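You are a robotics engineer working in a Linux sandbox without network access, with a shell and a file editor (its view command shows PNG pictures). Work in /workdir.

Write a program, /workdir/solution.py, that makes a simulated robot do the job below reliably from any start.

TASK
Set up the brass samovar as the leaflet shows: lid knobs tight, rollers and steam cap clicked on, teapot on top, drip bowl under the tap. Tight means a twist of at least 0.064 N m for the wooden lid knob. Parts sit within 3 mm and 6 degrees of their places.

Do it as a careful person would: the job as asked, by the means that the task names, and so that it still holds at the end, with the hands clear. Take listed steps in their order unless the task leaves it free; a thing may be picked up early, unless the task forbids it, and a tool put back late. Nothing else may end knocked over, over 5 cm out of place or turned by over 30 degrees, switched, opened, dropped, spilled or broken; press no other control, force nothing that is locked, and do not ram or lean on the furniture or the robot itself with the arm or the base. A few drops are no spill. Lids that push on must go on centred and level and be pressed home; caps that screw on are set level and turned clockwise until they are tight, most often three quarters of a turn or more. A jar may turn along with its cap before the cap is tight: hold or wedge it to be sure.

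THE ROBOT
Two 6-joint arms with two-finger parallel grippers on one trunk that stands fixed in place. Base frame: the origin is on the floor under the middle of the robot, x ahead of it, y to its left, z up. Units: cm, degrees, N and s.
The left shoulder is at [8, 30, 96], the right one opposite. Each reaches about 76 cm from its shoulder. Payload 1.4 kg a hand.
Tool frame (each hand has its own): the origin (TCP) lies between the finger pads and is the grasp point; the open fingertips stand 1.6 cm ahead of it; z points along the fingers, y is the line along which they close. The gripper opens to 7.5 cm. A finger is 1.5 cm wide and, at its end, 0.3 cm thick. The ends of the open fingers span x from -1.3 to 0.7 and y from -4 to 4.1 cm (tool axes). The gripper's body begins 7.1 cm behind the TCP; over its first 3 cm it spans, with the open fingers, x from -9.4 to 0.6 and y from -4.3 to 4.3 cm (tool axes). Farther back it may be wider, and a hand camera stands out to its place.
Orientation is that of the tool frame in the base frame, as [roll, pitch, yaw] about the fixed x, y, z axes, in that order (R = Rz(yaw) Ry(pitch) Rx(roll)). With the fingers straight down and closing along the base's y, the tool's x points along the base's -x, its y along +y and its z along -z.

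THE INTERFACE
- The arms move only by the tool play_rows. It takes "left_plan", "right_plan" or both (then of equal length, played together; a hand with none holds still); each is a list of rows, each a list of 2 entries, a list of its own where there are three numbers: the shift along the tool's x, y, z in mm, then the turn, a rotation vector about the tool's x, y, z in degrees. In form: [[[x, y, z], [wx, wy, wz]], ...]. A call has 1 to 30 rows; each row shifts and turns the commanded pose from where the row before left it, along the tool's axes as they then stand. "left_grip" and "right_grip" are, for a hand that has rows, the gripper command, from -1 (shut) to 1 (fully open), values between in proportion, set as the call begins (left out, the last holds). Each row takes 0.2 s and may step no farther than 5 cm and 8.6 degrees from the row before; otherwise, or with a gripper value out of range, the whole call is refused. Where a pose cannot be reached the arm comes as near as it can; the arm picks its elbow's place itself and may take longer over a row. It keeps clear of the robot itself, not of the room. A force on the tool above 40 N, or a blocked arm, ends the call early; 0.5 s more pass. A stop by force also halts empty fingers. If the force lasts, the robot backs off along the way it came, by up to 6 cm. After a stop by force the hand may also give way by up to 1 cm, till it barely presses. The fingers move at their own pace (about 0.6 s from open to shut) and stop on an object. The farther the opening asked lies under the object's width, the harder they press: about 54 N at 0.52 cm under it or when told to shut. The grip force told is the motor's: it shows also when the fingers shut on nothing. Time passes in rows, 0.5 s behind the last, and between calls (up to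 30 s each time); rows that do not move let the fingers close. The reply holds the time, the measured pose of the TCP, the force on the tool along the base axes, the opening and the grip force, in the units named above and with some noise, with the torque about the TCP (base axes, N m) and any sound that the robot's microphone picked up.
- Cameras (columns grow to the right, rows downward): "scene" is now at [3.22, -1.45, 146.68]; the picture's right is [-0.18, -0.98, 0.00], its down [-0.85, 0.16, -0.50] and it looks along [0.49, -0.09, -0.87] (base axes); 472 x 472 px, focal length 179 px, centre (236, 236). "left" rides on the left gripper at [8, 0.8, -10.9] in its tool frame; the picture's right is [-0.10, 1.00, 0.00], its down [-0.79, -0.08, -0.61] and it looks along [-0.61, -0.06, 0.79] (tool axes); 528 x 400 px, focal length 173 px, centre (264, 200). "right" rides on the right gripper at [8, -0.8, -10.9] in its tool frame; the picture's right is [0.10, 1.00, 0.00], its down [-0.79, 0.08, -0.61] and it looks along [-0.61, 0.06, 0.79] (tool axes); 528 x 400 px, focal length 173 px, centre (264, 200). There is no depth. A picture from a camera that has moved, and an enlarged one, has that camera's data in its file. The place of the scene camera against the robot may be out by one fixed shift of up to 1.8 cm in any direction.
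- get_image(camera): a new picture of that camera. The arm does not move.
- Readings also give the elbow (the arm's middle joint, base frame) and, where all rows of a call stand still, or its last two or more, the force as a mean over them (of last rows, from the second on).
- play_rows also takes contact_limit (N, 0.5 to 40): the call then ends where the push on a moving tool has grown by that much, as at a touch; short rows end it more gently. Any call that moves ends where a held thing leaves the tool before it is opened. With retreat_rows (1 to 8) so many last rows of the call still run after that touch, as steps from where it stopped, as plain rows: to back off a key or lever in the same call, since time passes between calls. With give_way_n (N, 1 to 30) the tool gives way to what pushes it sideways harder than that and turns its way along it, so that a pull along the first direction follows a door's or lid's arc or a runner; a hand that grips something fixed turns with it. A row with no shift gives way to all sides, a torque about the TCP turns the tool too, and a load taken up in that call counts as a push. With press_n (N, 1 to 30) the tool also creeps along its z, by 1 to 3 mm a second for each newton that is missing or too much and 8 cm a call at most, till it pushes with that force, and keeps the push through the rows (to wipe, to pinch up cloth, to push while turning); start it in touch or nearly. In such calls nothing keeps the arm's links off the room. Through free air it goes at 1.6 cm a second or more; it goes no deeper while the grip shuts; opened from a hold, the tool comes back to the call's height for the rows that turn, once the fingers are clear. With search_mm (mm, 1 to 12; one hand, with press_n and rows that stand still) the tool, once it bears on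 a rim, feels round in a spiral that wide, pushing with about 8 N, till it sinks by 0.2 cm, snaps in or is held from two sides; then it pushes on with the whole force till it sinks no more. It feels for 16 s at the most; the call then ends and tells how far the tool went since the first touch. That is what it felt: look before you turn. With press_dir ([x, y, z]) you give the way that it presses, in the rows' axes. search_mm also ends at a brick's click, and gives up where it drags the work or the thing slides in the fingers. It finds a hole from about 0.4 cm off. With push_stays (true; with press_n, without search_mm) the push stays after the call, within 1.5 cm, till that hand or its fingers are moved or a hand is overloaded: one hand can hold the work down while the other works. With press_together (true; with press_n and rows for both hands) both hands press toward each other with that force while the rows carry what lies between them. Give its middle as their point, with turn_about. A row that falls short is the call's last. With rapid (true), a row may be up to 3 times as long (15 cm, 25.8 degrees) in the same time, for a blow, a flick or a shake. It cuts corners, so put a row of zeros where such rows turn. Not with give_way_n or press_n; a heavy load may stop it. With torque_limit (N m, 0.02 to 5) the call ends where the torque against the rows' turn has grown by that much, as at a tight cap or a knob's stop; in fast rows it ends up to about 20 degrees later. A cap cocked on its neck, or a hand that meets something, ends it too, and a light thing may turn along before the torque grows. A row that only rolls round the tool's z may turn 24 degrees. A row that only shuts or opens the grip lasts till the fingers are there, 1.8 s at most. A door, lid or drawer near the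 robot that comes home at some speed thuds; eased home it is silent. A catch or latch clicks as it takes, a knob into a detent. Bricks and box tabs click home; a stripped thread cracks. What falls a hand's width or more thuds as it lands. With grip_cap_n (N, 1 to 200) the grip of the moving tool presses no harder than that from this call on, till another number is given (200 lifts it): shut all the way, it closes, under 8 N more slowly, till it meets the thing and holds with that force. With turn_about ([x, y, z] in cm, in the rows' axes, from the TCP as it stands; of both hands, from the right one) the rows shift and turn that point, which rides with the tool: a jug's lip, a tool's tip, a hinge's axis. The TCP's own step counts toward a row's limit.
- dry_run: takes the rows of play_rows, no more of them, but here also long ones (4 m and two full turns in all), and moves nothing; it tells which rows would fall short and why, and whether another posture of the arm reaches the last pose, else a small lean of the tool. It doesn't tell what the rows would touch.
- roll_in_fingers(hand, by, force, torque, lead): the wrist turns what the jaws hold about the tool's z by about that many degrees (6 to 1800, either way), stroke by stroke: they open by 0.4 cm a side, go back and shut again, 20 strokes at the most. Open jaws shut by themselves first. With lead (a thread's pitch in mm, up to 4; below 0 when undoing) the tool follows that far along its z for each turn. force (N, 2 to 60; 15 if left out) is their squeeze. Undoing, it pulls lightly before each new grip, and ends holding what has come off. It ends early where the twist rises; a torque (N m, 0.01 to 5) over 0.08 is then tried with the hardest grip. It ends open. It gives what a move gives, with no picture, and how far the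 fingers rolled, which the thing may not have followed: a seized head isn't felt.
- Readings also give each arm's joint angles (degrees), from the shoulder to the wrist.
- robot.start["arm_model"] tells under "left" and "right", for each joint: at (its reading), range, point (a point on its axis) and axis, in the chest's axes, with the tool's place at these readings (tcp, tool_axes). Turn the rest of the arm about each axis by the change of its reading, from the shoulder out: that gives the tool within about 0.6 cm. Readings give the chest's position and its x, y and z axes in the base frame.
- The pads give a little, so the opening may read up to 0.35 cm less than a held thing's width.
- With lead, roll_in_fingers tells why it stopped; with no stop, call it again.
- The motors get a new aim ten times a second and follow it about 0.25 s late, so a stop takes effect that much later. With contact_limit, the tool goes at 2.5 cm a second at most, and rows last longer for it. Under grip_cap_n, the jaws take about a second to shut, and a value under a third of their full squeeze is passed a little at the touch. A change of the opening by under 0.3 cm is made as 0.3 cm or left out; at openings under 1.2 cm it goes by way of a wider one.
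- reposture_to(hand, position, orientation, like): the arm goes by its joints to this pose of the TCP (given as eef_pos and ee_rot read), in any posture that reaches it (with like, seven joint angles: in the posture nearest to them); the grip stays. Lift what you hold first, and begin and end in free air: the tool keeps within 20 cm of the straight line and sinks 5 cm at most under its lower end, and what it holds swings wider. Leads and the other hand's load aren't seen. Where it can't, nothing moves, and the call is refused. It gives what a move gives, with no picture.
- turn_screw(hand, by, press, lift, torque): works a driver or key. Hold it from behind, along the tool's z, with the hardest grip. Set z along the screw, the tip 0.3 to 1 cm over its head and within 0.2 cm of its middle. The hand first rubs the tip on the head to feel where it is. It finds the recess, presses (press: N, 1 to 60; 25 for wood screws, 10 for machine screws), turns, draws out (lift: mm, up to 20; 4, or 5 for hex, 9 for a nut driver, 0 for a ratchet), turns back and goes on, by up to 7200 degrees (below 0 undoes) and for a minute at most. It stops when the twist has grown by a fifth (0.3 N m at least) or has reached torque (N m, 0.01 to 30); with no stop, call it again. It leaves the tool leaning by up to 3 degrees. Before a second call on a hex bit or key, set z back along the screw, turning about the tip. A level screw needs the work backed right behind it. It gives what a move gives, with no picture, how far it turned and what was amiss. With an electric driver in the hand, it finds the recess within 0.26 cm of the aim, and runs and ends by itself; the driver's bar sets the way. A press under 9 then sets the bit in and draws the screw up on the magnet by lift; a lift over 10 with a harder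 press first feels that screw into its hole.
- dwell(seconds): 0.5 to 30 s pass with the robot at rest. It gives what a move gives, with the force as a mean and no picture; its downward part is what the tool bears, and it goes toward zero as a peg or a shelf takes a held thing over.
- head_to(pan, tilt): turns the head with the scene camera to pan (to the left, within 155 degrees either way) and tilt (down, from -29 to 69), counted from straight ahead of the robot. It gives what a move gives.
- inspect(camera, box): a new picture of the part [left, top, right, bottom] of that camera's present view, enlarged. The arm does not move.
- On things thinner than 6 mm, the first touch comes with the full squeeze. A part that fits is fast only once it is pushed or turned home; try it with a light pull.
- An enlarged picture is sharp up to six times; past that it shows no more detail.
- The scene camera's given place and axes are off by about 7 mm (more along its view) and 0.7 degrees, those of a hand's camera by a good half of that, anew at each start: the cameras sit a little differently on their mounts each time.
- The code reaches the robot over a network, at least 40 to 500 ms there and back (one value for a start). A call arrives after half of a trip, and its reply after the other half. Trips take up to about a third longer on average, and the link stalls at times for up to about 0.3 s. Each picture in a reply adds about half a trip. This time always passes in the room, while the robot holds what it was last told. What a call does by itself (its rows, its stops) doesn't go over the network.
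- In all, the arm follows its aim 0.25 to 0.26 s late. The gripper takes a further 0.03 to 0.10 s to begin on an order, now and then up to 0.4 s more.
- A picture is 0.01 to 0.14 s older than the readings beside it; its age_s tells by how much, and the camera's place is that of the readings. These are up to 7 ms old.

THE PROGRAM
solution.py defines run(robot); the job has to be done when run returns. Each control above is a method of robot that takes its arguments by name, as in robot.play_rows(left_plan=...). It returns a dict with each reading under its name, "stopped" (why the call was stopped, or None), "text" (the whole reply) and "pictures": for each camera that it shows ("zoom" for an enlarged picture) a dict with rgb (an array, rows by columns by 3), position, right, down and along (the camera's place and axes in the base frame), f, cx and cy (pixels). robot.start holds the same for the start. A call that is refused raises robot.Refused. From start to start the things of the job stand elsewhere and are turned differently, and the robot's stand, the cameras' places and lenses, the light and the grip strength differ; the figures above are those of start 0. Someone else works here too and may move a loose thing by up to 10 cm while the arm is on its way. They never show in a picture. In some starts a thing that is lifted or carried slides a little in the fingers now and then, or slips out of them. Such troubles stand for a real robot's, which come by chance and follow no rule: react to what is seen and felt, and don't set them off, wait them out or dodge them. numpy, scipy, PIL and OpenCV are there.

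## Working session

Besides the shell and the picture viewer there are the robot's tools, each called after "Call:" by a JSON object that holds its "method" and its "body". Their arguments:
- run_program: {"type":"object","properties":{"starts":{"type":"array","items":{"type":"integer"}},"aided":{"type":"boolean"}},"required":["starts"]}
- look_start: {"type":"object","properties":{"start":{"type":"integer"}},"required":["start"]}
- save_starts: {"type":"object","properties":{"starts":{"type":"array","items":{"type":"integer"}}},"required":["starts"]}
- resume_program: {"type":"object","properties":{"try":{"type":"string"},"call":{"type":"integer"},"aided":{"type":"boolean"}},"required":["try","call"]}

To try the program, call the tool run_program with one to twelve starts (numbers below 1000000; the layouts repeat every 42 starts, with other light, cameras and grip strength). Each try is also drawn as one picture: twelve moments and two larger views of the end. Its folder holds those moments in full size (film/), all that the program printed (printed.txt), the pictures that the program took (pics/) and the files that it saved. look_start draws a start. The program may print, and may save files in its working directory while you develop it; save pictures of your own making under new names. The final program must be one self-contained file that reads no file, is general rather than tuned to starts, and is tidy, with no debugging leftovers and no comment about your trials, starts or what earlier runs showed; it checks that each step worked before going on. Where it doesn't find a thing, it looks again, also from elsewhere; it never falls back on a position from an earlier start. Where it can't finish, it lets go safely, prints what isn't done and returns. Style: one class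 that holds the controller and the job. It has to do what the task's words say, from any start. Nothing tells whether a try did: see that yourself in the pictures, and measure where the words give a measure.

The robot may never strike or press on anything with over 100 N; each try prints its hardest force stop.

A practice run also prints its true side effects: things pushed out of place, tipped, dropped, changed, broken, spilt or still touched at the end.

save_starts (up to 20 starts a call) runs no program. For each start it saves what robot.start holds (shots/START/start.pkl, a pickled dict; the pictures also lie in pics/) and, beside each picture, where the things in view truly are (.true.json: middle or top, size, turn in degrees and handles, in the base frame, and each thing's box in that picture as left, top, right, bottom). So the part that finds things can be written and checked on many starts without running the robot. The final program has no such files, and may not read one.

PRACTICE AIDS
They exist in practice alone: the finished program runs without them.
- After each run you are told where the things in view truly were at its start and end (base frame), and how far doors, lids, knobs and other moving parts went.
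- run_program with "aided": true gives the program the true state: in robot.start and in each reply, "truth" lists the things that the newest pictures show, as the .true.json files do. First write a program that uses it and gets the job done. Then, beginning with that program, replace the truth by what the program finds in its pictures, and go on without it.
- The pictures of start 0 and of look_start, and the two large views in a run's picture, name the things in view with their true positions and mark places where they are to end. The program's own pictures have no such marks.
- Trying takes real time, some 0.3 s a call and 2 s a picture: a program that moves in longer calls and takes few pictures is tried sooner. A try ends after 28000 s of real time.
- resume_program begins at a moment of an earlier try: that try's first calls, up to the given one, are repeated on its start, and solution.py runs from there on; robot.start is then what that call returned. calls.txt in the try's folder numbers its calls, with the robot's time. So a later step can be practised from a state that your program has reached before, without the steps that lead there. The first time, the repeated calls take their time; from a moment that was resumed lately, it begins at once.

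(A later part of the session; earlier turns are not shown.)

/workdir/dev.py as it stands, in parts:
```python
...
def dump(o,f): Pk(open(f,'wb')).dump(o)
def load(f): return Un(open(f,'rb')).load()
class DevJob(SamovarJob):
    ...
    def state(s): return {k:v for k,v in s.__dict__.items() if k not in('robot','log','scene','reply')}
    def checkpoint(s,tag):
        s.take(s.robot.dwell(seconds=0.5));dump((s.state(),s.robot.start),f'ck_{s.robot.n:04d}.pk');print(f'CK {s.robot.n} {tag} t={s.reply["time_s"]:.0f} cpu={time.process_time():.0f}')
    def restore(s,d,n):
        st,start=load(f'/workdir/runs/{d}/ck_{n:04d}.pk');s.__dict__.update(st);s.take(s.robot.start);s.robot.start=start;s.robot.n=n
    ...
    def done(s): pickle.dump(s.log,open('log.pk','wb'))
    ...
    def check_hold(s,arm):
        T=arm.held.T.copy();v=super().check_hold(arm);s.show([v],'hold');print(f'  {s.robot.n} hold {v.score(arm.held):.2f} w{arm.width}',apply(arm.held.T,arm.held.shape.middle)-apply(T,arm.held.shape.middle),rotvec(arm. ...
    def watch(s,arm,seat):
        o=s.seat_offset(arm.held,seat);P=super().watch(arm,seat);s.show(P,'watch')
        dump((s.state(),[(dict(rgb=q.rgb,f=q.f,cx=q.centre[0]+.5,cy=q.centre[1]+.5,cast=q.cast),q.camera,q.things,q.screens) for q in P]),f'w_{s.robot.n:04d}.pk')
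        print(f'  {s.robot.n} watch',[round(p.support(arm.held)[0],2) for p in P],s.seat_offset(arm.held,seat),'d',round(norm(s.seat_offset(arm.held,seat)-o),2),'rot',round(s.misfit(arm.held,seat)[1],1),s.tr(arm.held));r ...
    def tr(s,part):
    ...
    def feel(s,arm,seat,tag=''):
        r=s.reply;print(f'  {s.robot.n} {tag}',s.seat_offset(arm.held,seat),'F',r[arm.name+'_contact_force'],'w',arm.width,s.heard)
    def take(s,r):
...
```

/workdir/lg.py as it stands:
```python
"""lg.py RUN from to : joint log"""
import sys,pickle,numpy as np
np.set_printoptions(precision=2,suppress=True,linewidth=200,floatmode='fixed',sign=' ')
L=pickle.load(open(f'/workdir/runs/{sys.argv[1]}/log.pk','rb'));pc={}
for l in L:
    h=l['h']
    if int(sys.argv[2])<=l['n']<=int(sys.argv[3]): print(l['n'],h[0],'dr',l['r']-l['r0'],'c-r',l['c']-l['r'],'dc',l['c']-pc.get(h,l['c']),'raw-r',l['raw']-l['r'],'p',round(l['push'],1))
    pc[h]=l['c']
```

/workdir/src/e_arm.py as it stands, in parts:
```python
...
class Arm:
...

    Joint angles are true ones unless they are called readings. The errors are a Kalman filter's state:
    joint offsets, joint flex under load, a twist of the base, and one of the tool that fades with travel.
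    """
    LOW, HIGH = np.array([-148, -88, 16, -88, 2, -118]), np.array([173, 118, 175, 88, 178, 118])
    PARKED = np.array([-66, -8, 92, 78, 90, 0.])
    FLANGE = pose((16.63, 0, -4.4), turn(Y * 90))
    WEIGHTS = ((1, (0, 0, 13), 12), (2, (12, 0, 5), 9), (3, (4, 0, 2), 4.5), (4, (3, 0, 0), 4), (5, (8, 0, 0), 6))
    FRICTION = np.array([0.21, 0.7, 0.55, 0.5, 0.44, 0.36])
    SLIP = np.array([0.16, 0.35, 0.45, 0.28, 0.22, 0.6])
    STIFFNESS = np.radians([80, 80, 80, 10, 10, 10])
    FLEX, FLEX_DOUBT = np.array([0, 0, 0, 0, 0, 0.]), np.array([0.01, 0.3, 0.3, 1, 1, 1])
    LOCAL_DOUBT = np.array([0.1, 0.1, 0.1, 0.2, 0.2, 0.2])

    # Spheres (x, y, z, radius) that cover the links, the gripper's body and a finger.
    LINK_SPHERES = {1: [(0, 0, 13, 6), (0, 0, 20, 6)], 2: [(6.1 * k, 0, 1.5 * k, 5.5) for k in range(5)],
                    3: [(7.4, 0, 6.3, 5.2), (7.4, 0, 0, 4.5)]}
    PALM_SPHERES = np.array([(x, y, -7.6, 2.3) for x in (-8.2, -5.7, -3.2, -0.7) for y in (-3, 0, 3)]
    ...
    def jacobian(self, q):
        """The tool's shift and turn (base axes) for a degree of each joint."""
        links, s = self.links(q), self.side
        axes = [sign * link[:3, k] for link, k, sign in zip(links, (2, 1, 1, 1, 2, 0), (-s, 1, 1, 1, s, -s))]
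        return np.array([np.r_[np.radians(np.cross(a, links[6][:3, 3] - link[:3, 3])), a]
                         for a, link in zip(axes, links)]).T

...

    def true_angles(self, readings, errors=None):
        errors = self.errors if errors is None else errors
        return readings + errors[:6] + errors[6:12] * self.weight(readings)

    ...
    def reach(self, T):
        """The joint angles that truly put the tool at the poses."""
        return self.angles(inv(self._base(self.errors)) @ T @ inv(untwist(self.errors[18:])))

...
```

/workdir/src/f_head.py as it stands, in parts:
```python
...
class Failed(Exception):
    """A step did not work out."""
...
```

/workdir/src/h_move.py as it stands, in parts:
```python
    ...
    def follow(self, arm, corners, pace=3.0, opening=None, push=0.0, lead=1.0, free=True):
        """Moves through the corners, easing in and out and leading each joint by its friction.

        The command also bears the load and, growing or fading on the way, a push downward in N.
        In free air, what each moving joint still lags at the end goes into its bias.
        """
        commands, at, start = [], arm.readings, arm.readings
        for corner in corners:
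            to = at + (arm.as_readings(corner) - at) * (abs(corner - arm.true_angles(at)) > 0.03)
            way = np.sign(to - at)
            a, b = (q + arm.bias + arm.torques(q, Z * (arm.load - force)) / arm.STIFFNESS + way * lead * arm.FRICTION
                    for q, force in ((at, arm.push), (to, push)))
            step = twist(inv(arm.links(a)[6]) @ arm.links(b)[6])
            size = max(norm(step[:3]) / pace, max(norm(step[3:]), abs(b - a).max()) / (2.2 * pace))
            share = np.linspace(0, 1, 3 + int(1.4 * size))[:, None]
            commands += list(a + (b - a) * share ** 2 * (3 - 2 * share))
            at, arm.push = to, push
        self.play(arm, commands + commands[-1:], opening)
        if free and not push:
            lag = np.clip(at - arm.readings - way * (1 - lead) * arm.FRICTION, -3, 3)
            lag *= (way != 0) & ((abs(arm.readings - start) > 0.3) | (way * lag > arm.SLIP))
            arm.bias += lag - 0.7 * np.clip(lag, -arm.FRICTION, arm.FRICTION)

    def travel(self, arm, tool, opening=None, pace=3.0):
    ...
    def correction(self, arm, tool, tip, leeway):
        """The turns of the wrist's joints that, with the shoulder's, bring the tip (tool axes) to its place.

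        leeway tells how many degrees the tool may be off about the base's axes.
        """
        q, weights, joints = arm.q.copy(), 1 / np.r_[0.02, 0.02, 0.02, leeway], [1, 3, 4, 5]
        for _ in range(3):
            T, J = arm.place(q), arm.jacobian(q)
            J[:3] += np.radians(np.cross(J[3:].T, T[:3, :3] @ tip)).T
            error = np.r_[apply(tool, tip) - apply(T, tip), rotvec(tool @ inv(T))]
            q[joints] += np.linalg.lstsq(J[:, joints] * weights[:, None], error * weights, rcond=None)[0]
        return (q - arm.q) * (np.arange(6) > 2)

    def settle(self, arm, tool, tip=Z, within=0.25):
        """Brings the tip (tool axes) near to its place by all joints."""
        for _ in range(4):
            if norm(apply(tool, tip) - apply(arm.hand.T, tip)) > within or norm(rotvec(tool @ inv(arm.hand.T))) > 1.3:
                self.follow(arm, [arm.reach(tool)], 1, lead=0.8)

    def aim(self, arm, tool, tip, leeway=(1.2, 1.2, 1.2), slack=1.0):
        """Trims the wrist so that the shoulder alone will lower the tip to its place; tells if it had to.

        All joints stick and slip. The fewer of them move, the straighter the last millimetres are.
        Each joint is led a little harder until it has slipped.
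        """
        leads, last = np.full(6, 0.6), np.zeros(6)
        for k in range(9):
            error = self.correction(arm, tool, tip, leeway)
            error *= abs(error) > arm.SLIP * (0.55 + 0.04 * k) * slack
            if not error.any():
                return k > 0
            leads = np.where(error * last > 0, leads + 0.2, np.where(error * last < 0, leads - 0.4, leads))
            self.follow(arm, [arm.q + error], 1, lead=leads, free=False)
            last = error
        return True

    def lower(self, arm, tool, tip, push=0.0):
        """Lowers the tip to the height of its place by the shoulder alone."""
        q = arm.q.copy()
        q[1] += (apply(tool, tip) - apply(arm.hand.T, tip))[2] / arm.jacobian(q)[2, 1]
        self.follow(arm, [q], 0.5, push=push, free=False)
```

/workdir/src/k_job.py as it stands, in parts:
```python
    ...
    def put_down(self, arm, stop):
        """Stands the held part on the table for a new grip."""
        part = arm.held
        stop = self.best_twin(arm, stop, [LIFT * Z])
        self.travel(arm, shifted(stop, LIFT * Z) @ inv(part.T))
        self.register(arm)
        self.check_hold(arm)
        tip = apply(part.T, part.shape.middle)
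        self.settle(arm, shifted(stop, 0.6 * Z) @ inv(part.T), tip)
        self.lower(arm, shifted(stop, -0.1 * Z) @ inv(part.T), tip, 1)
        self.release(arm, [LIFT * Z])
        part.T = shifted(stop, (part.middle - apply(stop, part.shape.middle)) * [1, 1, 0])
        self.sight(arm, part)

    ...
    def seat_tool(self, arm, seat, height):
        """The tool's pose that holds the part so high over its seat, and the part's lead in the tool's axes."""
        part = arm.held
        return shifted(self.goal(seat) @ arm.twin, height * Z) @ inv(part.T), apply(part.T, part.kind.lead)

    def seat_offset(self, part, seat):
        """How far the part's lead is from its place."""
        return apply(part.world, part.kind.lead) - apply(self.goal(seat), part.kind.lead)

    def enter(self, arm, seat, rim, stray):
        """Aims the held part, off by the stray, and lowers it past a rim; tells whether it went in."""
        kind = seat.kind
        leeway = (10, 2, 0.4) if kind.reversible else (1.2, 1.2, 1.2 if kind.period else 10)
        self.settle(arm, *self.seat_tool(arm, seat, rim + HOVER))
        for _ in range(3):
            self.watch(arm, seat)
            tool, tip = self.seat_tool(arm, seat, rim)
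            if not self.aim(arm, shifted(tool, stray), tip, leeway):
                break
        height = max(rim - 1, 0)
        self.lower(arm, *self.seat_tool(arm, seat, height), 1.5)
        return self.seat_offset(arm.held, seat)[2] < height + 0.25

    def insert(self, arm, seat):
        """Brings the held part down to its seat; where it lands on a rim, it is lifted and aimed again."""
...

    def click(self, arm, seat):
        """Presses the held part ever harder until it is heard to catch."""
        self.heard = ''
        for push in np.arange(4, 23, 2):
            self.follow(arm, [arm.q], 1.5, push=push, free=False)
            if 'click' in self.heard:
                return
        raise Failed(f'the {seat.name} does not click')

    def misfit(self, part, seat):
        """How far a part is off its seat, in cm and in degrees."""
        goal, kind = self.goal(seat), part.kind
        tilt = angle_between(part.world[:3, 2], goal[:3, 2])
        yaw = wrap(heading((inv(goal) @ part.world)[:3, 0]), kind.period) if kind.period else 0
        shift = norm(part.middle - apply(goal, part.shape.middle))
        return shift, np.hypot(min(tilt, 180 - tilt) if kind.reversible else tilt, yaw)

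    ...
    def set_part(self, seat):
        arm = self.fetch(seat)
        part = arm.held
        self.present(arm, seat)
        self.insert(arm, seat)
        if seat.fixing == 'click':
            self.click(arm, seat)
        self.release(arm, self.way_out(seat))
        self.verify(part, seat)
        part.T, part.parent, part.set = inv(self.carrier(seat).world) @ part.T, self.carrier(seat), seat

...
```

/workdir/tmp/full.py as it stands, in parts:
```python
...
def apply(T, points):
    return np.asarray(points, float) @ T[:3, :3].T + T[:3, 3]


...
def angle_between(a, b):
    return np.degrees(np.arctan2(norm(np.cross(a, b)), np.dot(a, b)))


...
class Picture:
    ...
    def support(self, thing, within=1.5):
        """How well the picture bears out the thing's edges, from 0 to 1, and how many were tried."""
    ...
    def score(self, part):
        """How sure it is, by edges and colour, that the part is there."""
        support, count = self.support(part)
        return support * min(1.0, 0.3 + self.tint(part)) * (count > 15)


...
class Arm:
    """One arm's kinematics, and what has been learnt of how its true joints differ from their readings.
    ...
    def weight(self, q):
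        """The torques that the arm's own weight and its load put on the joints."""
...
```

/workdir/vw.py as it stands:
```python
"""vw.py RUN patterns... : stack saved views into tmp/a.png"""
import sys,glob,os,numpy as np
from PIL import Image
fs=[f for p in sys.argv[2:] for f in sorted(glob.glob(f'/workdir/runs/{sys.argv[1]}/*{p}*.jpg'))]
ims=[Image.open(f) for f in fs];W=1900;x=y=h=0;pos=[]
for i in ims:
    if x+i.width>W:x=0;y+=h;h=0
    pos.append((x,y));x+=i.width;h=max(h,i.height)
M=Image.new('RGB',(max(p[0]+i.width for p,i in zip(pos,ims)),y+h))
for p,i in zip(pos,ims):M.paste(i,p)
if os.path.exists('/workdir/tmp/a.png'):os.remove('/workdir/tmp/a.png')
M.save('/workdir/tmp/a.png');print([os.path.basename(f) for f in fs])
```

Call:
{"method": "resume_program", "body": {"try": "015_start0", "call": 29}}

```text
start 0: the program ran to its end; ended at 121 s after 36 calls; force stops 0; side effects: none; picture: runs/016_start0/film.png
truly, at the start (base frame, cm): brass charcoal samovar middle [53.0, -8.0, 84.3], turned -90.0 degrees; brass ring lid middle [50.0, 13.3, 76.2], turned 20.0 degrees; brass tap key middle [62.8, 25.3, 77.0], turned -145.0 degrees; flue cap middle [53.9, -28.4, 76.2], turned 178.0 degrees; brass crown middle [42.7, -30.0, 78.0], turned 178.0 degrees; little blue teapot middle [46.1, -52.2, 77.5], turned -25.0 degrees; little teapot lid middle [37.2, -19.4, 75.9], turned -63.0 degrees; brass drip bowl middle [53.6, -36.2, 76.5], turned 178.0 degrees; wooden lid knob middle [54.7, 30.2, 76.2], turned 116.0 degrees; wooden handle roller middle [43.7, 24.7, 75.8], turned 90.0 degrees; wooden lid knob middle [35.8, 32.0, 75.2], turned -167.0 degrees; wooden handle roller middle [53.5, 24.7, 75.8], turned 90.0 degrees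; small steam cap middle [50.0, -23.1, 75.7], turned 178.0 degrees; striped cutting board middle [48.5, 19.5, 75.3], turned 0.0 degrees; dark green enamel board middle [47.9, -34.8, 74.5], turned 178.0 degrees
truly, at the end (base frame, cm): brass charcoal samovar middle [53.0, -8.0, 84.3], turned -90.0 degrees; brass ring lid middle [50.0, 13.3, 76.2], turned 20.0 degrees; brass tap key middle [62.8, 25.3, 77.0], turned -145.0 degrees; flue cap middle [53.9, -28.4, 76.2], turned 178.0 degrees; brass crown middle [42.7, -30.0, 78.0], turned 178.0 degrees; little blue teapot middle [46.1, -52.2, 77.5], turned -25.0 degrees; little teapot lid middle [37.2, -19.4, 75.9], turned -63.0 degrees; brass drip bowl middle [53.6, -36.2, 76.5], turned 178.0 degrees; wooden lid knob middle [54.7, 30.2, 76.2], turned 116.0 degrees; wooden handle roller middle [43.7, 24.7, 75.8], turned 90.0 degrees; wooden lid knob middle [35.8, 32.0, 75.2], turned -167.0 degrees; wooden handle roller middle [53.5, 24.7, 75.8], turned 90.0 degrees; small steam cap middle [50.0, -23.1, 75.7], turned 178.0 degrees; samovar leaflet middle [76.4, 20.0, 87.3], turned -90.0 degrees; striped cutting board middle [48.5, 19.5, 75.3], turned 0.0 degrees; dark green enamel board middle [47.9, -34.8, 74.5], turned 178.0 degrees
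-0.0, 0.0, 96.0]
J6 dr [ 0.09  0.03 -0.05  0.15  0.06 -2.01] c-r [ 0.03  0.07 -0.19 -0.19  0.03 -0.42] [-0.0, 0.0, 96.0]
back dr [-0.   -0.   -0.02 -0.03  0.01  0.68] c-r [ 0.04  0.07 -0.17 -0.15  0.02  0.4 ] [-0.0, 0.0, 96.0]
J5 dr [-0.03 -0.02  0.2  -0.39  0.41  0.28] c-r [ 0.06  0.09 -0.37  0.23  0.61  0.11] [-0.0, 0.0, 96.0]
J5 dr [ 0.03  0.    0.   -0.   -0.94 -0.06] c-r [ 0.03  0.09 -0.37  0.24 -0.46  0.18] [-0.0, 0.0, 96.0]
J5 dr [-0.01  0.02 -0.08  0.1   0.94  0.07] c-r [ 0.04  0.07 -0.29  0.14  0.6   0.11] [-0.0, 0.0, 96.0]
J5 dr [ 0.04 -0.01 -0.02  0.09 -0.42  0.01] c-r [ 0.    0.08 -0.26  0.04 -0.97  0.1 ] [-0.0, 0.0, 96.0]
J5 dr [ 0.01 -0.02  0.1  -0.39  0.62  0.03] c-r [-0.01  0.1  -0.37  0.44  0.41  0.07] [-0.0, 0.0, 96.0]
J5 dr [ 0.02  0.02 -0.08  0.32 -0.69  0.01] c-r [-0.03  0.08 -0.29  0.12 -0.89  0.06] [-0.0, 0.0, 96.0]
back dr [-0.03 -0.   -0.02  0.08  0.1  -0.01] c-r [ 0.01  0.08 -0.27  0.04  0.01  0.07] [-0.0, 0.0, 96.0]
J4 dr [ 0.03 -0.01  0.    0.3  -0.01 -0.02] c-r [-0.02  0.09 -0.27  0.94  0.02  0.09] [-0.0, 0.0, 96.0]
J4 dr [-0.04  0.02  0.01 -1.19 -0.01  0.02] c-r [ 0.02  0.08 -0.28 -0.27  0.03  0.07] [-0.0, 0.0, 96.0]
J4 dr [ 0.02 -0.02 -0.03  1.67  0.01  0.01] c-r [-0.01  0.09 -0.25  0.46  0.01  0.07] [-0.0, 0.0, 96.0]
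J4 dr [-0.    0.04 -0.08 -1.2  -0.01 -0.01] c-r [-0.    0.05 -0.17 -0.74  0.02  0.08] [-0.0, 0.0, 96.0]
J4 dr [ 0.03 -0.01  0.02  0.62  0.01 -0.  ] c-r [-0.03  0.06 -0.19  1.04  0.01  0.08] [-0.0, 0.0, 96.0]
J4 dr [-0.12 -0.04 -0.01 -0.98  0.02  0.01] c-r [ 0.1   0.1  -0.18 -0.39 -0.    0.07] [-0.0, 0.0, 96.0]
back dr [ 0.12  0.02 -0.01  0.28 -0.01 -0.02] c-r [-0.02  0.08 -0.18  0.54  0.01  0.09] [-0.0, 0.0, 96.0]
J2 dr [ 0.02  0.97  0.19  0.1  -0.01 -0.01] c-r [-0.04  1.11 -0.37  0.44  0.02  0.1 ] [-0.0, 0.0, 96.0]
J2 dr [-0.02 -1.79 -0.13  0.27  0.01  0.03] c-r [-0.02 -1.1  -0.24  0.16  0.01  0.08] [-0.0, 0.0, 96.0]
J2 dr [-0.    2.21 -0.06 -0.07 -0.   -0.  ] c-r [-0.02  0.68 -0.18  0.23  0.01  0.08] [-0.0, 0.0, 96.0]
J2 dr [-0.11 -2.1  -0.2   0.31  0.02  0.01] c-r [ 0.1  -1.22  0.02 -0.08 -0.    0.07] [-0.0, 0.0, 96.0]
J2 dr [ 0.12  1.9   0.38 -0.53 -0.02 -0.01] c-r [-0.02  0.89 -0.36  0.46  0.02  0.07] [-0.0, 0.0, 96.0]
J2 dr [-0.04 -1.91 -0.08  0.32  0.02 -0.  ] c-r [ 0.02 -1.2  -0.28  0.14 -0.    0.08] [-0.0, 0.0, 96.0]
back dr [-0.    0.14 -0.08  0.02 -0.01 -0.01] c-r [ 0.02  0.66 -0.2   0.12  0.    0.09] [-0.0, 0.0, 96.0]
repost [-0.05 -0.03  0.07 -0.11 -0.03  0.02] [ 0.07  0.69 -0.27  0.23  0.03  0.07]
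```

```bash
cd /workdir && head -12 runs/016_start0/printed.txt
```

```text
zero dr [ 0.    0.02  0.01 -0.01  0.   -0.  ] c-r [ 0.09  0.09 -0.05  0.06  0.02  0.07] [-0.0, 0.0, 96.0]
zero dr [0.   0.   0.01 0.01 0.03 0.  ] c-r [ 0.08  0.09 -0.06  0.04 -0.01  0.07] [-0.0, 0.0, 96.0]
zero dr [ 0.    0.01  0.   -0.    0.   -0.  ] c-r [ 0.08  0.08 -0.06  0.05 -0.01  0.07] [-0.0, 0.0, 96.0]
zero dr [0. 0. 0. 0. 0. 0.] c-r [ 0.08  0.08 -0.06  0.05 -0.01  0.07] [-0.0, 0.0, 96.0]
J6 dr [ 0.02  0.02  0.   -0.01 -0.04  0.98] c-r [ 0.07  0.07 -0.06  0.05  0.02  0.59] [-0.0, 0.0, 96.0]
J6 dr [ 0.02  0.02  0.16 -0.1   0.02 -1.79] c-r [ 0.05  0.05 -0.23  0.15  0.   -0.62] [-0.0, 0.0, 96.0]
J6 dr [-0.01 -0.04  0.04  0.11  0.    1.78] c-r [ 0.06  0.1  -0.27  0.04  0.    0.6 ] [-0.0, 0.0, 96.0]
J6 dr [-0.04  0.   -0.02  0.08 -0.   -1.9 ] c-r [ 0.1   0.09 -0.25 -0.04  0.   -0.5 ] [-0.0, 0.0, 96.0]
J6 dr [-0.02 -0.01  0.   -0.   -0.09  1.93] c-r [ 0.12  0.11 -0.25 -0.04  0.09  0.57] [-0.0, 0.0, 96.0]
J6 dr [ 0.09  0.03 -0.05  0.15  0.06 -2.01] c-r [ 0.03  0.07 -0.19 -0.19  0.03 -0.42] [-0.0, 0.0, 96.0]
back dr [-0.   -0.   -0.02 -0.03  0.01  0.68] c-r [ 0.04  0.07 -0.17 -0.15  0.02  0.4 ] [-0.0, 0.0, 96.0]
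J5 dr [-0.03 -0.02  0.2  -0.39  0.41  0.28] c-r [ 0.06  0.09 -0.37  0.23  0.61  0.11] [-0.0, 0.0, 96.0]
```

```bash
cd /workdir && cat > t5.py <<'E'
from dv import *
import glob
A={'left':Arm('left'),'right':Arm('right')};D=[[] for j in range(6)]
for f in sorted(glob.glob('runs/01[1-9]*/log.pk')+glob.glob('runs/0[2-9]*/log.pk')):
    if '013_' in f or '016_' in f: continue
    L=pickle.load(open(f,'rb'))
    for l in L:
        if np.max(l['push']) or l['held'] not in (None,'handle roller','wooden lid knob','lid knob'):continue
        dr=l['r']-l['r0'];cr=l['c']-l['r'];w=A[l['h']].weight(l['r'])
        for j in range(6):
            if abs(dr[j])>1.5 and abs(cr[j])<3 and dr[j]*(cr[j]-l['bias'][j])>-.5*abs(dr[j]):D[j].append((np.sign(dr[j]),w[j],cr[j],l['h']=='left'))
for j in range(6):
    d=np.array(D[j]);M=np.c_[d[:,0],d[:,0]*abs(d[:,1]),np.ones(len(d)),d[:,1]];c=np.linalg.lstsq(M,d[:,2],rcond=None)[0]
    print(j+1,len(d),'fric,fric/Nm,bias,bias/Nm',c.round(3),'sd',(M@c-d[:,2]).std().round(2),'tau',d[:,1].min().round(1),d[:,1].max().round(1),'mean |cr|',(d[:,0]*d[:,2]).mean().round(2))
E
python3 t5.py
```

```text
1 82 fric,fric/Nm,bias,bias/Nm [0.27 0.   0.02 0.  ] sd 0.18 tau 0.0 0.0 mean |cr| 0.27
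2 83 fric,fric/Nm,bias,bias/Nm [ 0.16  0.09  0.01 -0.03] sd 0.21 tau 3.7 11.8 mean |cr| 0.72
3 84 fric,fric/Nm,bias,bias/Nm [-1.23  0.34  0.8  -0.17] sd 0.34 tau 4.4 5.7 mean |cr| 0.52
4 93 fric,fric/Nm,bias,bias/Nm [ 0.7  -0.15 -0.05  0.01] sd 0.3 tau 0.3 1.1 mean |cr| 0.62
5 71 fric,fric/Nm,bias,bias/Nm [ 0.38  0.48  0.03 -0.29] sd 0.23 tau -0.2 0.3 mean |cr| 0.42
6 78 fric,fric/Nm,bias,bias/Nm [ 0.36 -0.    0.03  0.  ] sd 0.18 tau -0.0 0.0 mean |cr| 0.36
```

```bash
cd /workdir && python3 - <<'E'
p='src/e_arm.py';s=open(p).read()
s=s.replace("    FRICTION = np.array([0.21, 0.7, 0.55, 0.5, 0.44, 0.36])\n","    FRICTION = np.array([0.25, 0.17, 0.08, 0.52, 0.44, 0.38])\n")
s=s.replace("SLIP = np.array([0.16, 0.35, 0.45, 0.28, 0.22, 0.6])","SLIP = np.array([0.16, 0.35, 0.45, 0.35, 0.3, 0.7])")
s=s.replace('''    def true_angles(self''','''    def friction(self, q):
        """The degrees by which each joint trails its command."""
        return self.FRICTION + 0.09 * abs(self.weight(q))

    def true_angles(self''')
open(p,'w').write(s)
p='src/h_move.py';s=open(p).read()
s=s.replace("way * lead * arm.FRICTION\n","way * lead * arm.friction(q)\n")
s=s.replace("""            lag = np.clip(at - arm.readings - way * (1 - lead) * arm.FRICTION, -3, 3)
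            lag *= (way != 0) & ((abs(arm.readings - start) > 0.3) | (way * lag > arm.SLIP))
            arm.bias += lag - 0.7 * np.clip(lag, -arm.FRICTION, arm.FRICTION)
""","""            lag = abs(way) * np.clip(at - arm.readings - way * (1 - lead) * arm.friction(at), -3, 3)
            scatter = np.clip(lag, -0.6, 0.6)
            arm.bias += lag - scatter + 0.2 * scatter * (abs(arm.readings - start) > 0.7)
""")
s=s.replace("leads, last = np.full(6, 0.6), np.zeros(6)","leads, last = np.full(6, 0.8), np.zeros(6)").replace("leads + 0.2, np.where(error * last < 0, leads - 0.4, leads))","leads + 0.3, np.where(error * last < 0, 0.6, leads))")
s=s.replace("for k in range(9):\n            error","for k in range(7):\n            error").replace("(0.55 + 0.04 * k) * slack","(0.55 + 0.06 * k) * slack")
i=s.index("    def lower(")
s=s[:i]+'''    def lower(self, arm, tool, tip):
        """Lowers the tip to the height of its place by the shoulder alone, or till it bears lightly on something."""
        for lead in (1, 1.35, 1.7):
            drop = (apply(tool, tip) - apply(arm.hand.T, tip))[2]
            if drop < -0.12:
                self.follow(arm, [arm.q + np.eye(6)[1] * drop / arm.jacobian(arm.q)[2, 1]], 0.5, lead=lead, free=False)
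'''
s=s.replace("for _ in range(4):\n            if norm(apply(tool","for _ in range(3):\n            if norm(apply(tool").replace("self.follow(arm, [arm.reach(tool)], 1, lead=0.8)","self.follow(arm, [arm.reach(tool)], 1, lead=0.9)")
open(p,'w').write(s)
p='src/k_job.py';s=open(p).read()
s=s.replace("self.lower(arm, *self.seat_tool(arm, seat, height), 1.5)","self.lower(arm, *self.seat_tool(arm, seat, height))").replace("-0.1 * Z) @ inv(part.T), tip, 1)","-0.15 * Z) @ inv(part.T), tip)")
s=s.replace("if 'click' in self.heard:","if 'click' in self.heard or 'snap' in self.heard:")
s=s.replace("self.settle(arm, *self.seat_tool(arm, seat, rim + HOVER))","self.settle(arm, *self.seat_tool(arm, seat, rim + HOVER), 0.35)")
open(p,'w').write(s)
p='dev.py';s=open(p).read()
s=s.replace("        print(f'  {s.robot.n} watch'","        (s.loud or norm(s.seat_offset(arm.held,seat)-o)>.2 or min(p.support(arm.held)[0] for p in P)<.4) and print(f'  {s.robot.n} watch'")
s=s.replace("""r[arm.name+'_contact_force'],'w',arm.width,s.heard)""","""r[arm.name+'_contact_force'],'rot',round(s.misfit(arm.held,seat)[1],1),'bias',arm.bias.round(1))""")
s=s.replace("        dump((s.state(),[(dict(","        s.loud and dump((s.state(),[(dict(")
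open(p,'w').write(s)
E
cat > solution.py <<'E'
import sys;sys.path.insert(0,'/workdir')
from dev import *
def run(robot):
    J=DevJob(robot)
    try:
        J.restore('015_start0',29)
        for a in J.arms:a.bias[:]=0
        for seat in SEATS[:4]:
            J.set_part(seat);J.checkpoint(seat.name)
    except Exception: traceback.print_exc(file=sys.stdout)
    J.done()
E
python3 -c "import dv"
```

```text
(no output)
```

Call:
{"method": "resume_program", "body": {"try": "015_start0", "call": 29, "aided": true}}

```text
start 0: the program ran to its end; ended at 131 s after 43 calls; force stops 0; side effects: samovar grip1 is still touched; picture: runs/017_start0/film.png
truly, at the start (base frame, cm): brass charcoal samovar middle [53.0, -8.0, 84.3], turned -90.0 degrees; brass ring lid middle [50.0, 13.3, 76.2], turned 20.0 degrees; brass tap key middle [62.8, 25.3, 77.0], turned -145.0 degrees; flue cap middle [53.9, -28.4, 76.2], turned 178.0 degrees; brass crown middle [42.7, -30.0, 78.0], turned 178.0 degrees; little blue teapot middle [46.1, -52.2, 77.5], turned -25.0 degrees; little teapot lid middle [37.2, -19.4, 75.9], turned -63.0 degrees; brass drip bowl middle [53.6, -36.2, 76.5], turned 178.0 degrees; wooden lid knob middle [54.7, 30.2, 76.2], turned 116.0 degrees; wooden handle roller middle [43.7, 24.7, 75.8], turned 90.0 degrees; wooden lid knob middle [35.8, 32.0, 75.2], turned -167.0 degrees; wooden handle roller middle [53.5, 24.7, 75.8], turned 90.0 degrees; small steam cap middle [50.0, -23.1, 75.7], turned 178.0 degrees; striped cutting board middle [48.5, 19.5, 75.3], turned 0.0 degrees; dark green enamel board middle [47.9, -34.8, 74.5], turned 178.0 degrees
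truly, at the end (base frame, cm): brass charcoal samovar middle [53.0, -8.0, 84.3], turned -90.0 degrees; brass ring lid middle [50.0, 13.3, 76.2], turned 20.0 degrees; brass tap key middle [62.8, 25.3, 77.0], turned -145.0 degrees; flue cap middle [53.9, -28.4, 76.2], turned 178.0 degrees; brass crown middle [42.7, -30.0, 78.0], turned 178.0 degrees; little teapot lid middle [37.2, -19.4, 75.9], turned -63.0 degrees; brass drip bowl middle [53.6, -36.2, 76.5], turned 178.0 degrees; wooden lid knob middle [54.7, 30.2, 76.2], turned 116.0 degrees; wooden handle roller middle [56.4, 1.4, 89.0], turned 90.0 degrees; wooden lid knob middle [35.8, 32.0, 75.2], turned -167.0 degrees; wooden handle roller middle [53.5, 24.7, 75.8], turned 90.0 degrees; small steam cap middle [50.0, -23.1, 75.7], turned 178.0 degrees; striped cutting board middle [48.5, 19.5, 75.3], turned 0.0 degrees; samovar leaflet middle [76.4, 20.0, 87.3], turned -90.0 degrees; dark green enamel board middle [47.9, -34.8, 74.5], turned 178.0 degrees
  33 pick handle roller left tilt 29 grip 1.7
  42 hold 0.35 w1.57 [-0.42 -0.01  0.57] [-0.1 -1.8 -0.1]
  46 hold 0.36 w1.57 [ 0.06 -0.01 -0.1 ] [0.4 0.7 0. ]
  51 watch [0.56, 0.65] [-0.32  0.11  2.58] d 0.24 rot 1.0 true [-0.3  9.5 17.5] y90 t14 err [-0.  0.  0.]
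  58 HEARD snap [0.0, 0.0]
  58 enter 1.0 True [-0.03 -0.02 -0.03] F [-3.0, 2.1, 0.3] rot 1.2 bias [-0.  -0.  -0.2  0.   0.   0. ]
Traceback (most recent call last):
  File "solution.py", line 9, in run
    J.set_part(seat);J.checkpoint(seat.name)
    ~~~~~~~~~~^^^^^^
  File "/workdir/tmp/full.py", line 1596, in set_part
    self.click(arm, seat)
    ~~~~~~~~~~^^^^^^^^^^^
  File "/workdir/tmp/full.py", line 1551, in click
    self.follow(arm, [arm.q], 1.5, push=push, free=False)
    ~~~~~~~~~~~^^^^^^^^^^^^^^^^^^^^^^^^^^^^^^^^^^^^^^^^^^
  File "/workdir/tmp/full.py", line 1086, in follow
    self.play(arm, commands + commands[-1:], opening)
    ~~~~~~~~~^^^^^^^^^^^^^^^^^^^^^^^^^^^^^^^^^^^^^^^^
  File "/workdir/dev.py", line 32, in play
    try: super().play(arm,commands,opening,**o)
         ~~~~~~~~~~~~^^^^^^^^^^^^^^^^^^^^^^^^^^
  File "/workdir/tmp/full.py", line 1066, in play
    raise Failed(f'the {arm.name} arm was stopped: {reason}')
dv.Failed: the left arm was stopped: stopped in row 5 (left hand): the arm was blocked; the commanded pose is now the measured one
```

```bash
cd /workdir && head -c 3000 runs/017_start0/printed.txt
```

```text
  33 pick handle roller left tilt 29 grip 1.7
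  42 hold 0.35 w1.57 [-0.42 -0.01  0.57] [-0.1 -1.8 -0.1]
  46 hold 0.36 w1.57 [ 0.06 -0.01 -0.1 ] [0.4 0.7 0. ]
  51 watch [0.56, 0.65] [-0.32  0.11  2.58] d 0.24 rot 1.0 true [-0.3  9.5 17.5] y90 t14 err [-0.  0.  0.]
  58 HEARD snap [0.0, 0.0]
  58 enter 1.0 True [-0.03 -0.02 -0.03] F [-3.0, 2.1, 0.3] rot 1.2 bias [-0.  -0.  -0.2  0.   0.   0. ]
Traceback (most recent call last):
  File "solution.py", line 9, in run
    J.set_part(seat);J.checkpoint(seat.name)
    ~~~~~~~~~~^^^^^^
  File "/workdir/tmp/full.py", line 1596, in set_part
    self.click(arm, seat)
    ~~~~~~~~~~^^^^^^^^^^^
  File "/workdir/tmp/full.py", line 1551, in click
    self.follow(arm, [arm.q], 1.5, push=push, free=False)
    ~~~~~~~~~~~^^^^^^^^^^^^^^^^^^^^^^^^^^^^^^^^^^^^^^^^^^
  File "/workdir/tmp/full.py", line 1086, in follow
    self.play(arm, commands + commands[-1:], opening)
    ~~~~~~~~~^^^^^^^^^^^^^^^^^^^^^^^^^^^^^^^^^^^^^^^^
  File "/workdir/dev.py", line 32, in play
    try: super().play(arm,commands,opening,**o)
         ~~~~~~~~~~~~^^^^^^^^^^^^^^^^^^^^^^^^^^
  File "/workdir/tmp/full.py", line 1066, in play
    raise Failed(f'the {arm.name} arm was stopped: {reason}')
dv.Failed: the left arm was stopped: stopped in row 5 (left hand): the arm was blocked; the commanded pose is now the measured one
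```

```bash
cd /workdir && python3 vw.py 017_start0 sight hold v0051
```

```text
['v0036_sight.jpg', 'v0038_sight.jpg', 'v0042_hold.jpg', 'v0046_hold.jpg', 'v0051_watch.jpg']
```

View /workdir/tmp/a.png

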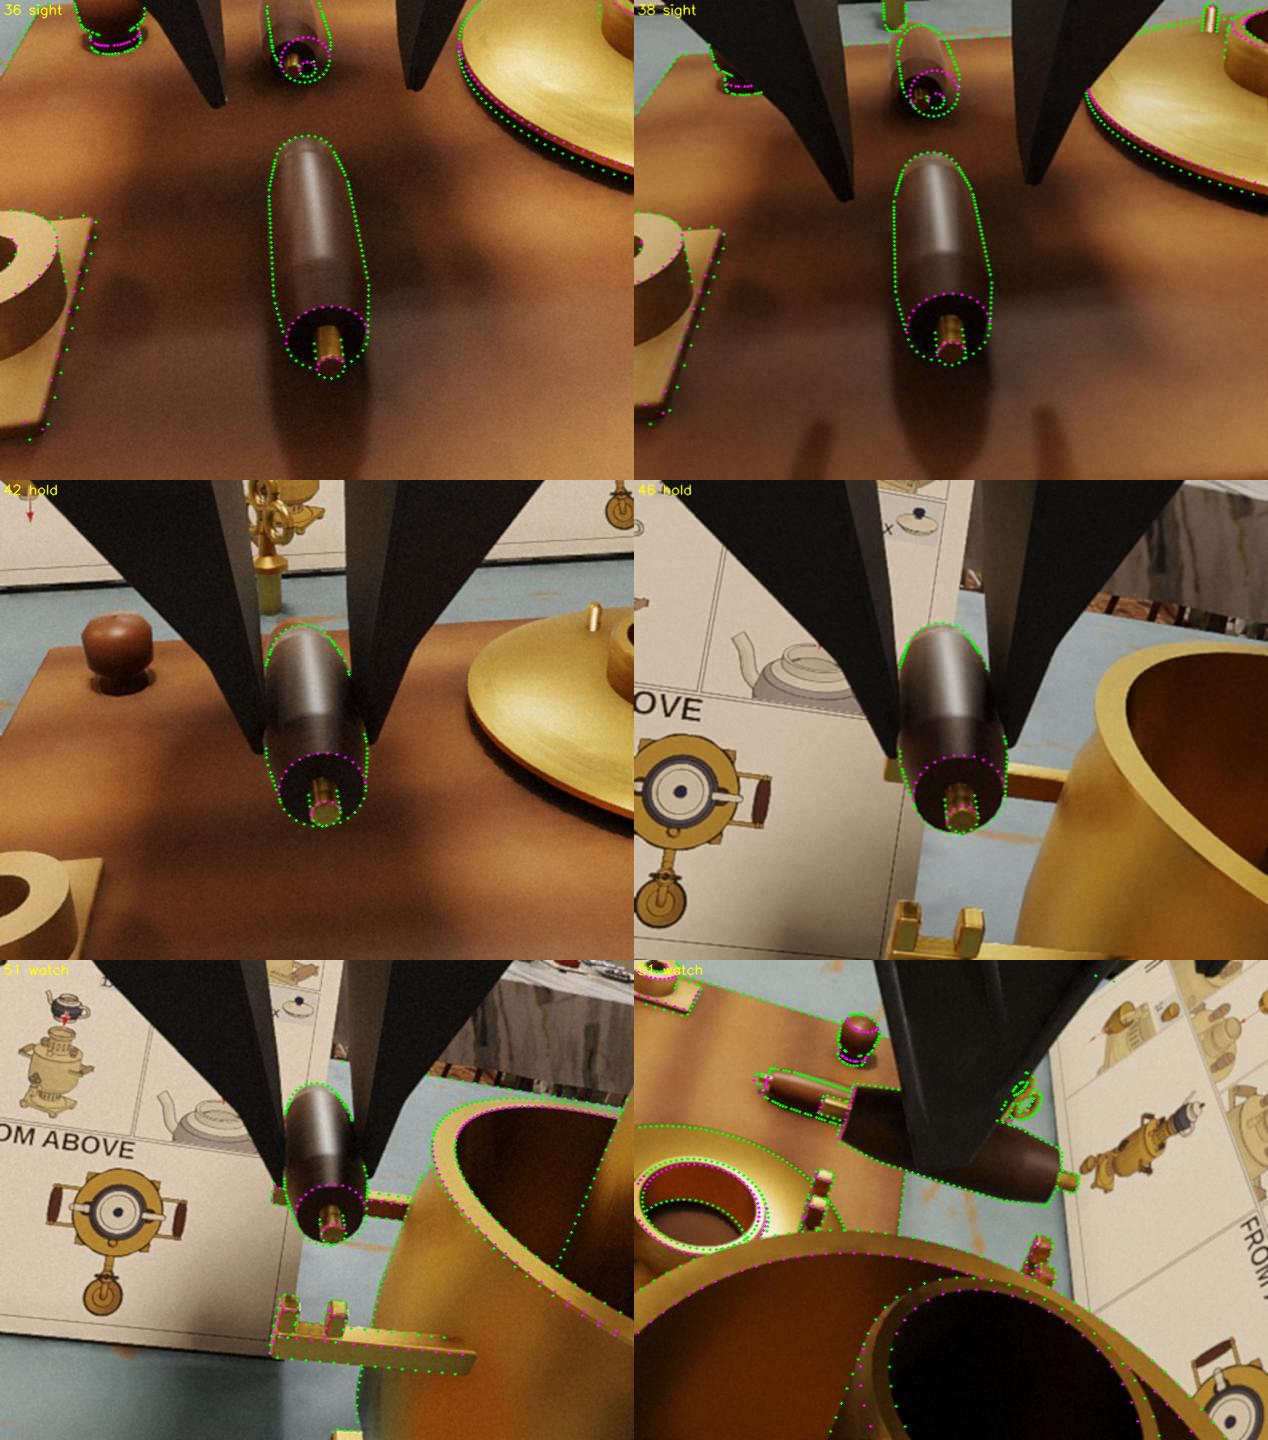

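```bash
cd /workdir && python3 - <<'E'
p='src/k_job.py';s=open(p).read()
i=s.index("    def click(");j=s.index("    def misfit(")
s=s[:i]+'''    def holds_fast(self, arm):
        """Tries the held part with a light pull."""
        height = arm.hand.T[2, 3]
        self.follow(arm, [arm.q - np.eye(6)[1] * 0.9], 0.5, lead=1.3, free=False)
        rise = arm.hand.T[2, 3] - height
        self.follow(arm, [arm.q + np.eye(6)[1] * 1.1 * rise], 0.5, free=False)
        return rise

    def click(self, arm, seat):
        """Presses the held part ever harder until it is heard to catch."""
        for push in np.arange(4, 21, 2):
            if 'click' not in self.heard and 'snap' not in self.heard:
                self.follow(arm, [arm.q], 1.5, push=push, free=False)
        self.follow(arm, [arm.q], 1.5, free=False)
        if self.holds_fast(arm) > 0.35:
            raise Failed(f'the {seat.name} does not click')

'''+s[j:]
s=s.replace("        self.insert(arm, seat)\n","        self.heard = ''\n        self.insert(arm, seat)\n")
open(p,'w').write(s)
p='dev.py';s=open(p).read()
s+='''    def holds_fast(s,arm):
        r=super().holds_fast(arm);print(f'  {s.robot.n} pull rise {r:.2f}');return r
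    def present(s,arm,seat):
        super().present(arm,seat);print(f'  {s.robot.n} present tilt',round(angle_between(arm.hand.T[:3,2],-Z)),'in hand',apply(arm.held.T,arm.hold.middle)-Z*arm.hold.depth)
    def seats(s,a,b):
        try:
            for seat in SEATS[a:b]: s.set_part(seat);s.checkpoint(seat.name)
        except Exception: print(''.join(traceback.format_exc().splitlines(True)[-9:]).replace('^','').replace('~',''))
        s.done()
'''
s=s.replace("print(f'  {s.robot.n} hold {v","(s.loud or v.score(arm.held)<.33) and print(f'  {s.robot.n} hold {v")
open(p,'w').write(s)
E
cat > solution.py <<'E'
import sys;sys.path.insert(0,'/workdir')
from dev import *
def run(robot):
    J=DevJob(robot);J.restore('015_start0',29)
    for a in J.arms:a.bias[:]=0
    J.seats(0,4)
E
python3 -c "import dv"
```

```text
(no output)
```

Call:
{"method": "resume_program", "body": {"try": "015_start0", "call": 29, "aided": true}}

```text
start 0: the program ran to its end; ended at 319 s after 139 calls; force stops 0; side effects: none; picture: runs/018_start0/film.png
truly, at the start (base frame, cm): brass charcoal samovar middle [53.0, -8.0, 84.3], turned -90.0 degrees; brass ring lid middle [50.0, 13.3, 76.2], turned 20.0 degrees; brass tap key middle [62.8, 25.3, 77.0], turned -145.0 degrees; flue cap middle [53.9, -28.4, 76.2], turned 178.0 degrees; brass crown middle [42.7, -30.0, 78.0], turned 178.0 degrees; little blue teapot middle [46.1, -52.2, 77.5], turned -25.0 degrees; little teapot lid middle [37.2, -19.4, 75.9], turned -63.0 degrees; brass drip bowl middle [53.6, -36.2, 76.5], turned 178.0 degrees; wooden lid knob middle [54.7, 30.2, 76.2], turned 116.0 degrees; wooden handle roller middle [43.7, 24.7, 75.8], turned 90.0 degrees; wooden lid knob middle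 [35.8, 32.0, 75.2], turned -167.0 degrees; wooden handle roller middle [53.5, 24.7, 75.8], turned 90.0 degrees; small steam cap middle [50.0, -23.1, 75.7], turned 178.0 degrees; striped cutting board middle [48.5, 19.5, 75.3], turned 0.0 degrees; dark green enamel board middle [47.9, -34.8, 74.5], turned 178.0 degrees
truly, at the end (base frame, cm): brass charcoal samovar middle [53.0, -8.0, 84.3], turned -90.0 degrees; brass ring lid middle [50.0, 13.3, 76.2], turned 20.0 degrees; brass tap key middle [64.0, 23.6, 74.7], turned -156.0 degrees; flue cap middle [53.9, -28.4, 76.2], turned 178.0 degrees; brass crown middle [42.7, -30.0, 78.0], turned 178.0 degrees; little blue teapot middle [46.1, -52.2, 77.5], turned -25.0 degrees; little teapot lid middle [37.2, -19.4, 75.9], turned -63.0 degrees; brass drip bowl middle [53.6, -36.2, 76.5], turned 178.0 degrees; wooden lid knob middle [54.7, 30.2, 76.2], turned 116.0 degrees; wooden handle roller middle [56.4, 1.4, 89.0], turned 90.0 degrees; wooden handle roller middle [56.3, -17.4, 89.0], turned -90.0 degrees; small steam cap middle [50.0, -23.1, 75.7], turned 178.0 degrees; samovar leaflet middle [76.4, 20.0, 87.3], turned -90.0 degrees; striped cutting board middle [48.5, 19.5, 75.3], turned 0.0 degrees
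truly, parts that move: noodle machine crank turns from 0 (shut) to 360 (open) degrees: 0 at the start, 0 to 0 on the way, 0 at the end
  33 pick handle roller left tilt 34 grip 1.7
  51 present tilt 33 in hand [-0.19  0.01  0.32]
  59 HEARD snap [0.0, 0.0]
  59 enter 1.0 True [ 0.02 -0.03 -0.05] F [0.4, 0.5, 0.3] rot 0.3 bias [-0.1 -0.3  0.2 -0.2  0.   0.1]
  66 pull rise 0.21
  71 verify [0.67, 0.75] [-0.02  0.    0.05] [0.06 0.11] true [ 0.   9.4 15. ] y90 t0 err [-0.  0.  0.]
CK 72 left roller t=126 cpu=7
  78 pick handle roller left tilt 5 grip 1.7
  97 pick handle roller right tilt 21 grip 1.7
  107 sight 0.62 moved [ 0.24  0.28 -0.32]
  123 watch [0.57, 0.57] [0.   0.55 3.23] d 0.46 rot 0.5 true [-0.1 -8.9 18.2] y-90 t1 err [ 0.1  0.  -0. ]
  123 present tilt 22 in hand [ 0.3   0.01 -0.27]
  133 enter 1.0 True [-0.07 -0.05 -0.04] F [-3.0, -0.5, 2.7] rot 1.4 bias [-0.  -0.4  1.4 -0.9 -0.1 -0. ]
  142 HEARD snap [0.0, 12.0]
  145 pull rise 0.11
  150 verify [0.71, 0.64] [-0.02 -0.06  0.09] [0.11 1.05] true [-0.1 -9.4 15. ] y-90 t1 err [ 0.1 -0.1  0. ]
CK 151 right roller t=283 cpu=27
  156 pick tap key left tilt 37 grip 3.66
  167 HEARD thud [0.0, 0.0]
  File "/workdir/tmp/full.py", line 1086, in follow
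    self.play(arm, commands + commands[-1:], opening)
    
  File "/workdir/dev.py", line 32, in play
    try: super().play(arm,commands,opening,**o)
         
  File "/workdir/tmp/full.py", line 1066, in play
    raise Failed(f'the {arm.name} arm was stopped: {reason}')
dv.Failed: the left arm was stopped: stopped in row 8 (left hand): the held thing left the tool; the commanded pose is now the measured one
```

```bash
cd /workdir && head -c -1400 runs/018_start0/printed.txt
```

```text
  33 pick handle roller left tilt 34 grip 1.7
  51 present tilt 33 in hand [-0.19  0.01  0.32]
  59 HEARD
```

```bash
cd /workdir; python3 vw.py 018_start0 v015 v016; python3 lg.py 018_start0 156 170 | cut -c1-120; python3 -c "
import pickle
for l in pickle.load(open('runs/018_start0/log.pk','rb'))[-6:]:print(l['n'],l['w'],l['F'])"
```

```text
['v0150_verify.jpg', 'v0159_sight.jpg', 'v0162_sight.jpg', 'v0166_hold.jpg']
157 l dr [ -2.72  -2.15   8.73  -6.39 -23.58 -58.59] c-r [-0.25 -0.25 -0.43 -0.08 -0.43 -0.39] dc [ -2.73  -3.41   8.71 
160 l dr [ 0.28  2.04  3.88 -3.89  0.52 -1.00] c-r [ 0.06  0.97 -0.46  0.01  0.31 -0.23] dc [ 0.60  3.26  3.85 -3.80  1.
161 l dr [-0.21 -0.17 -1.29  1.18 -0.18  0.08] c-r [-0.17 -1.50 -0.26 -0.05 -0.38  0.38] dc [-0.45 -2.63 -1.09  1.12 -0.
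163 l dr [ 0.33 -0.47  5.43 -6.39  0.81  1.30] c-r [ 0.19 -0.69 -0.52  0.11  0.49  0.49] dc [ 0.70  0.35  5.16 -6.23  1.
164 l dr [ 0.07 -0.01 -0.00  0.01  0.28  0.11] c-r [ 0.12 -0.68 -0.52  0.10  0.21  0.38] dc [ 0.00  0.00  0.00  0.00  0.
165 l dr [-0.10 -2.34 -4.74  7.17 -0.01  0.01] c-r [ 0.03 -1.16 -1.06  0.64 -0.00  0.03] dc [-0.19 -2.82 -5.28  7.72 -0.
168 l dr [ 7.22 -4.90  1.10  4.10  9.58 15.09] c-r [-0.03  0.10  0.37 -0.28  0.01  0.04] dc [ 7.16 -3.64  2.53  3.18  9.
160 5.21 [-4.7, 0.3, -0.1]
161 5.21 [-1.1, -0.1, -0.6]
163 5.21 [3.4, -0.3, 0.4]
164 3.53 [0.2, -0.1, 0.4]
165 3.53 [0.2, 0.1, -1.3]
168 0.0 [-5.9, 0.5, -0.9]
```

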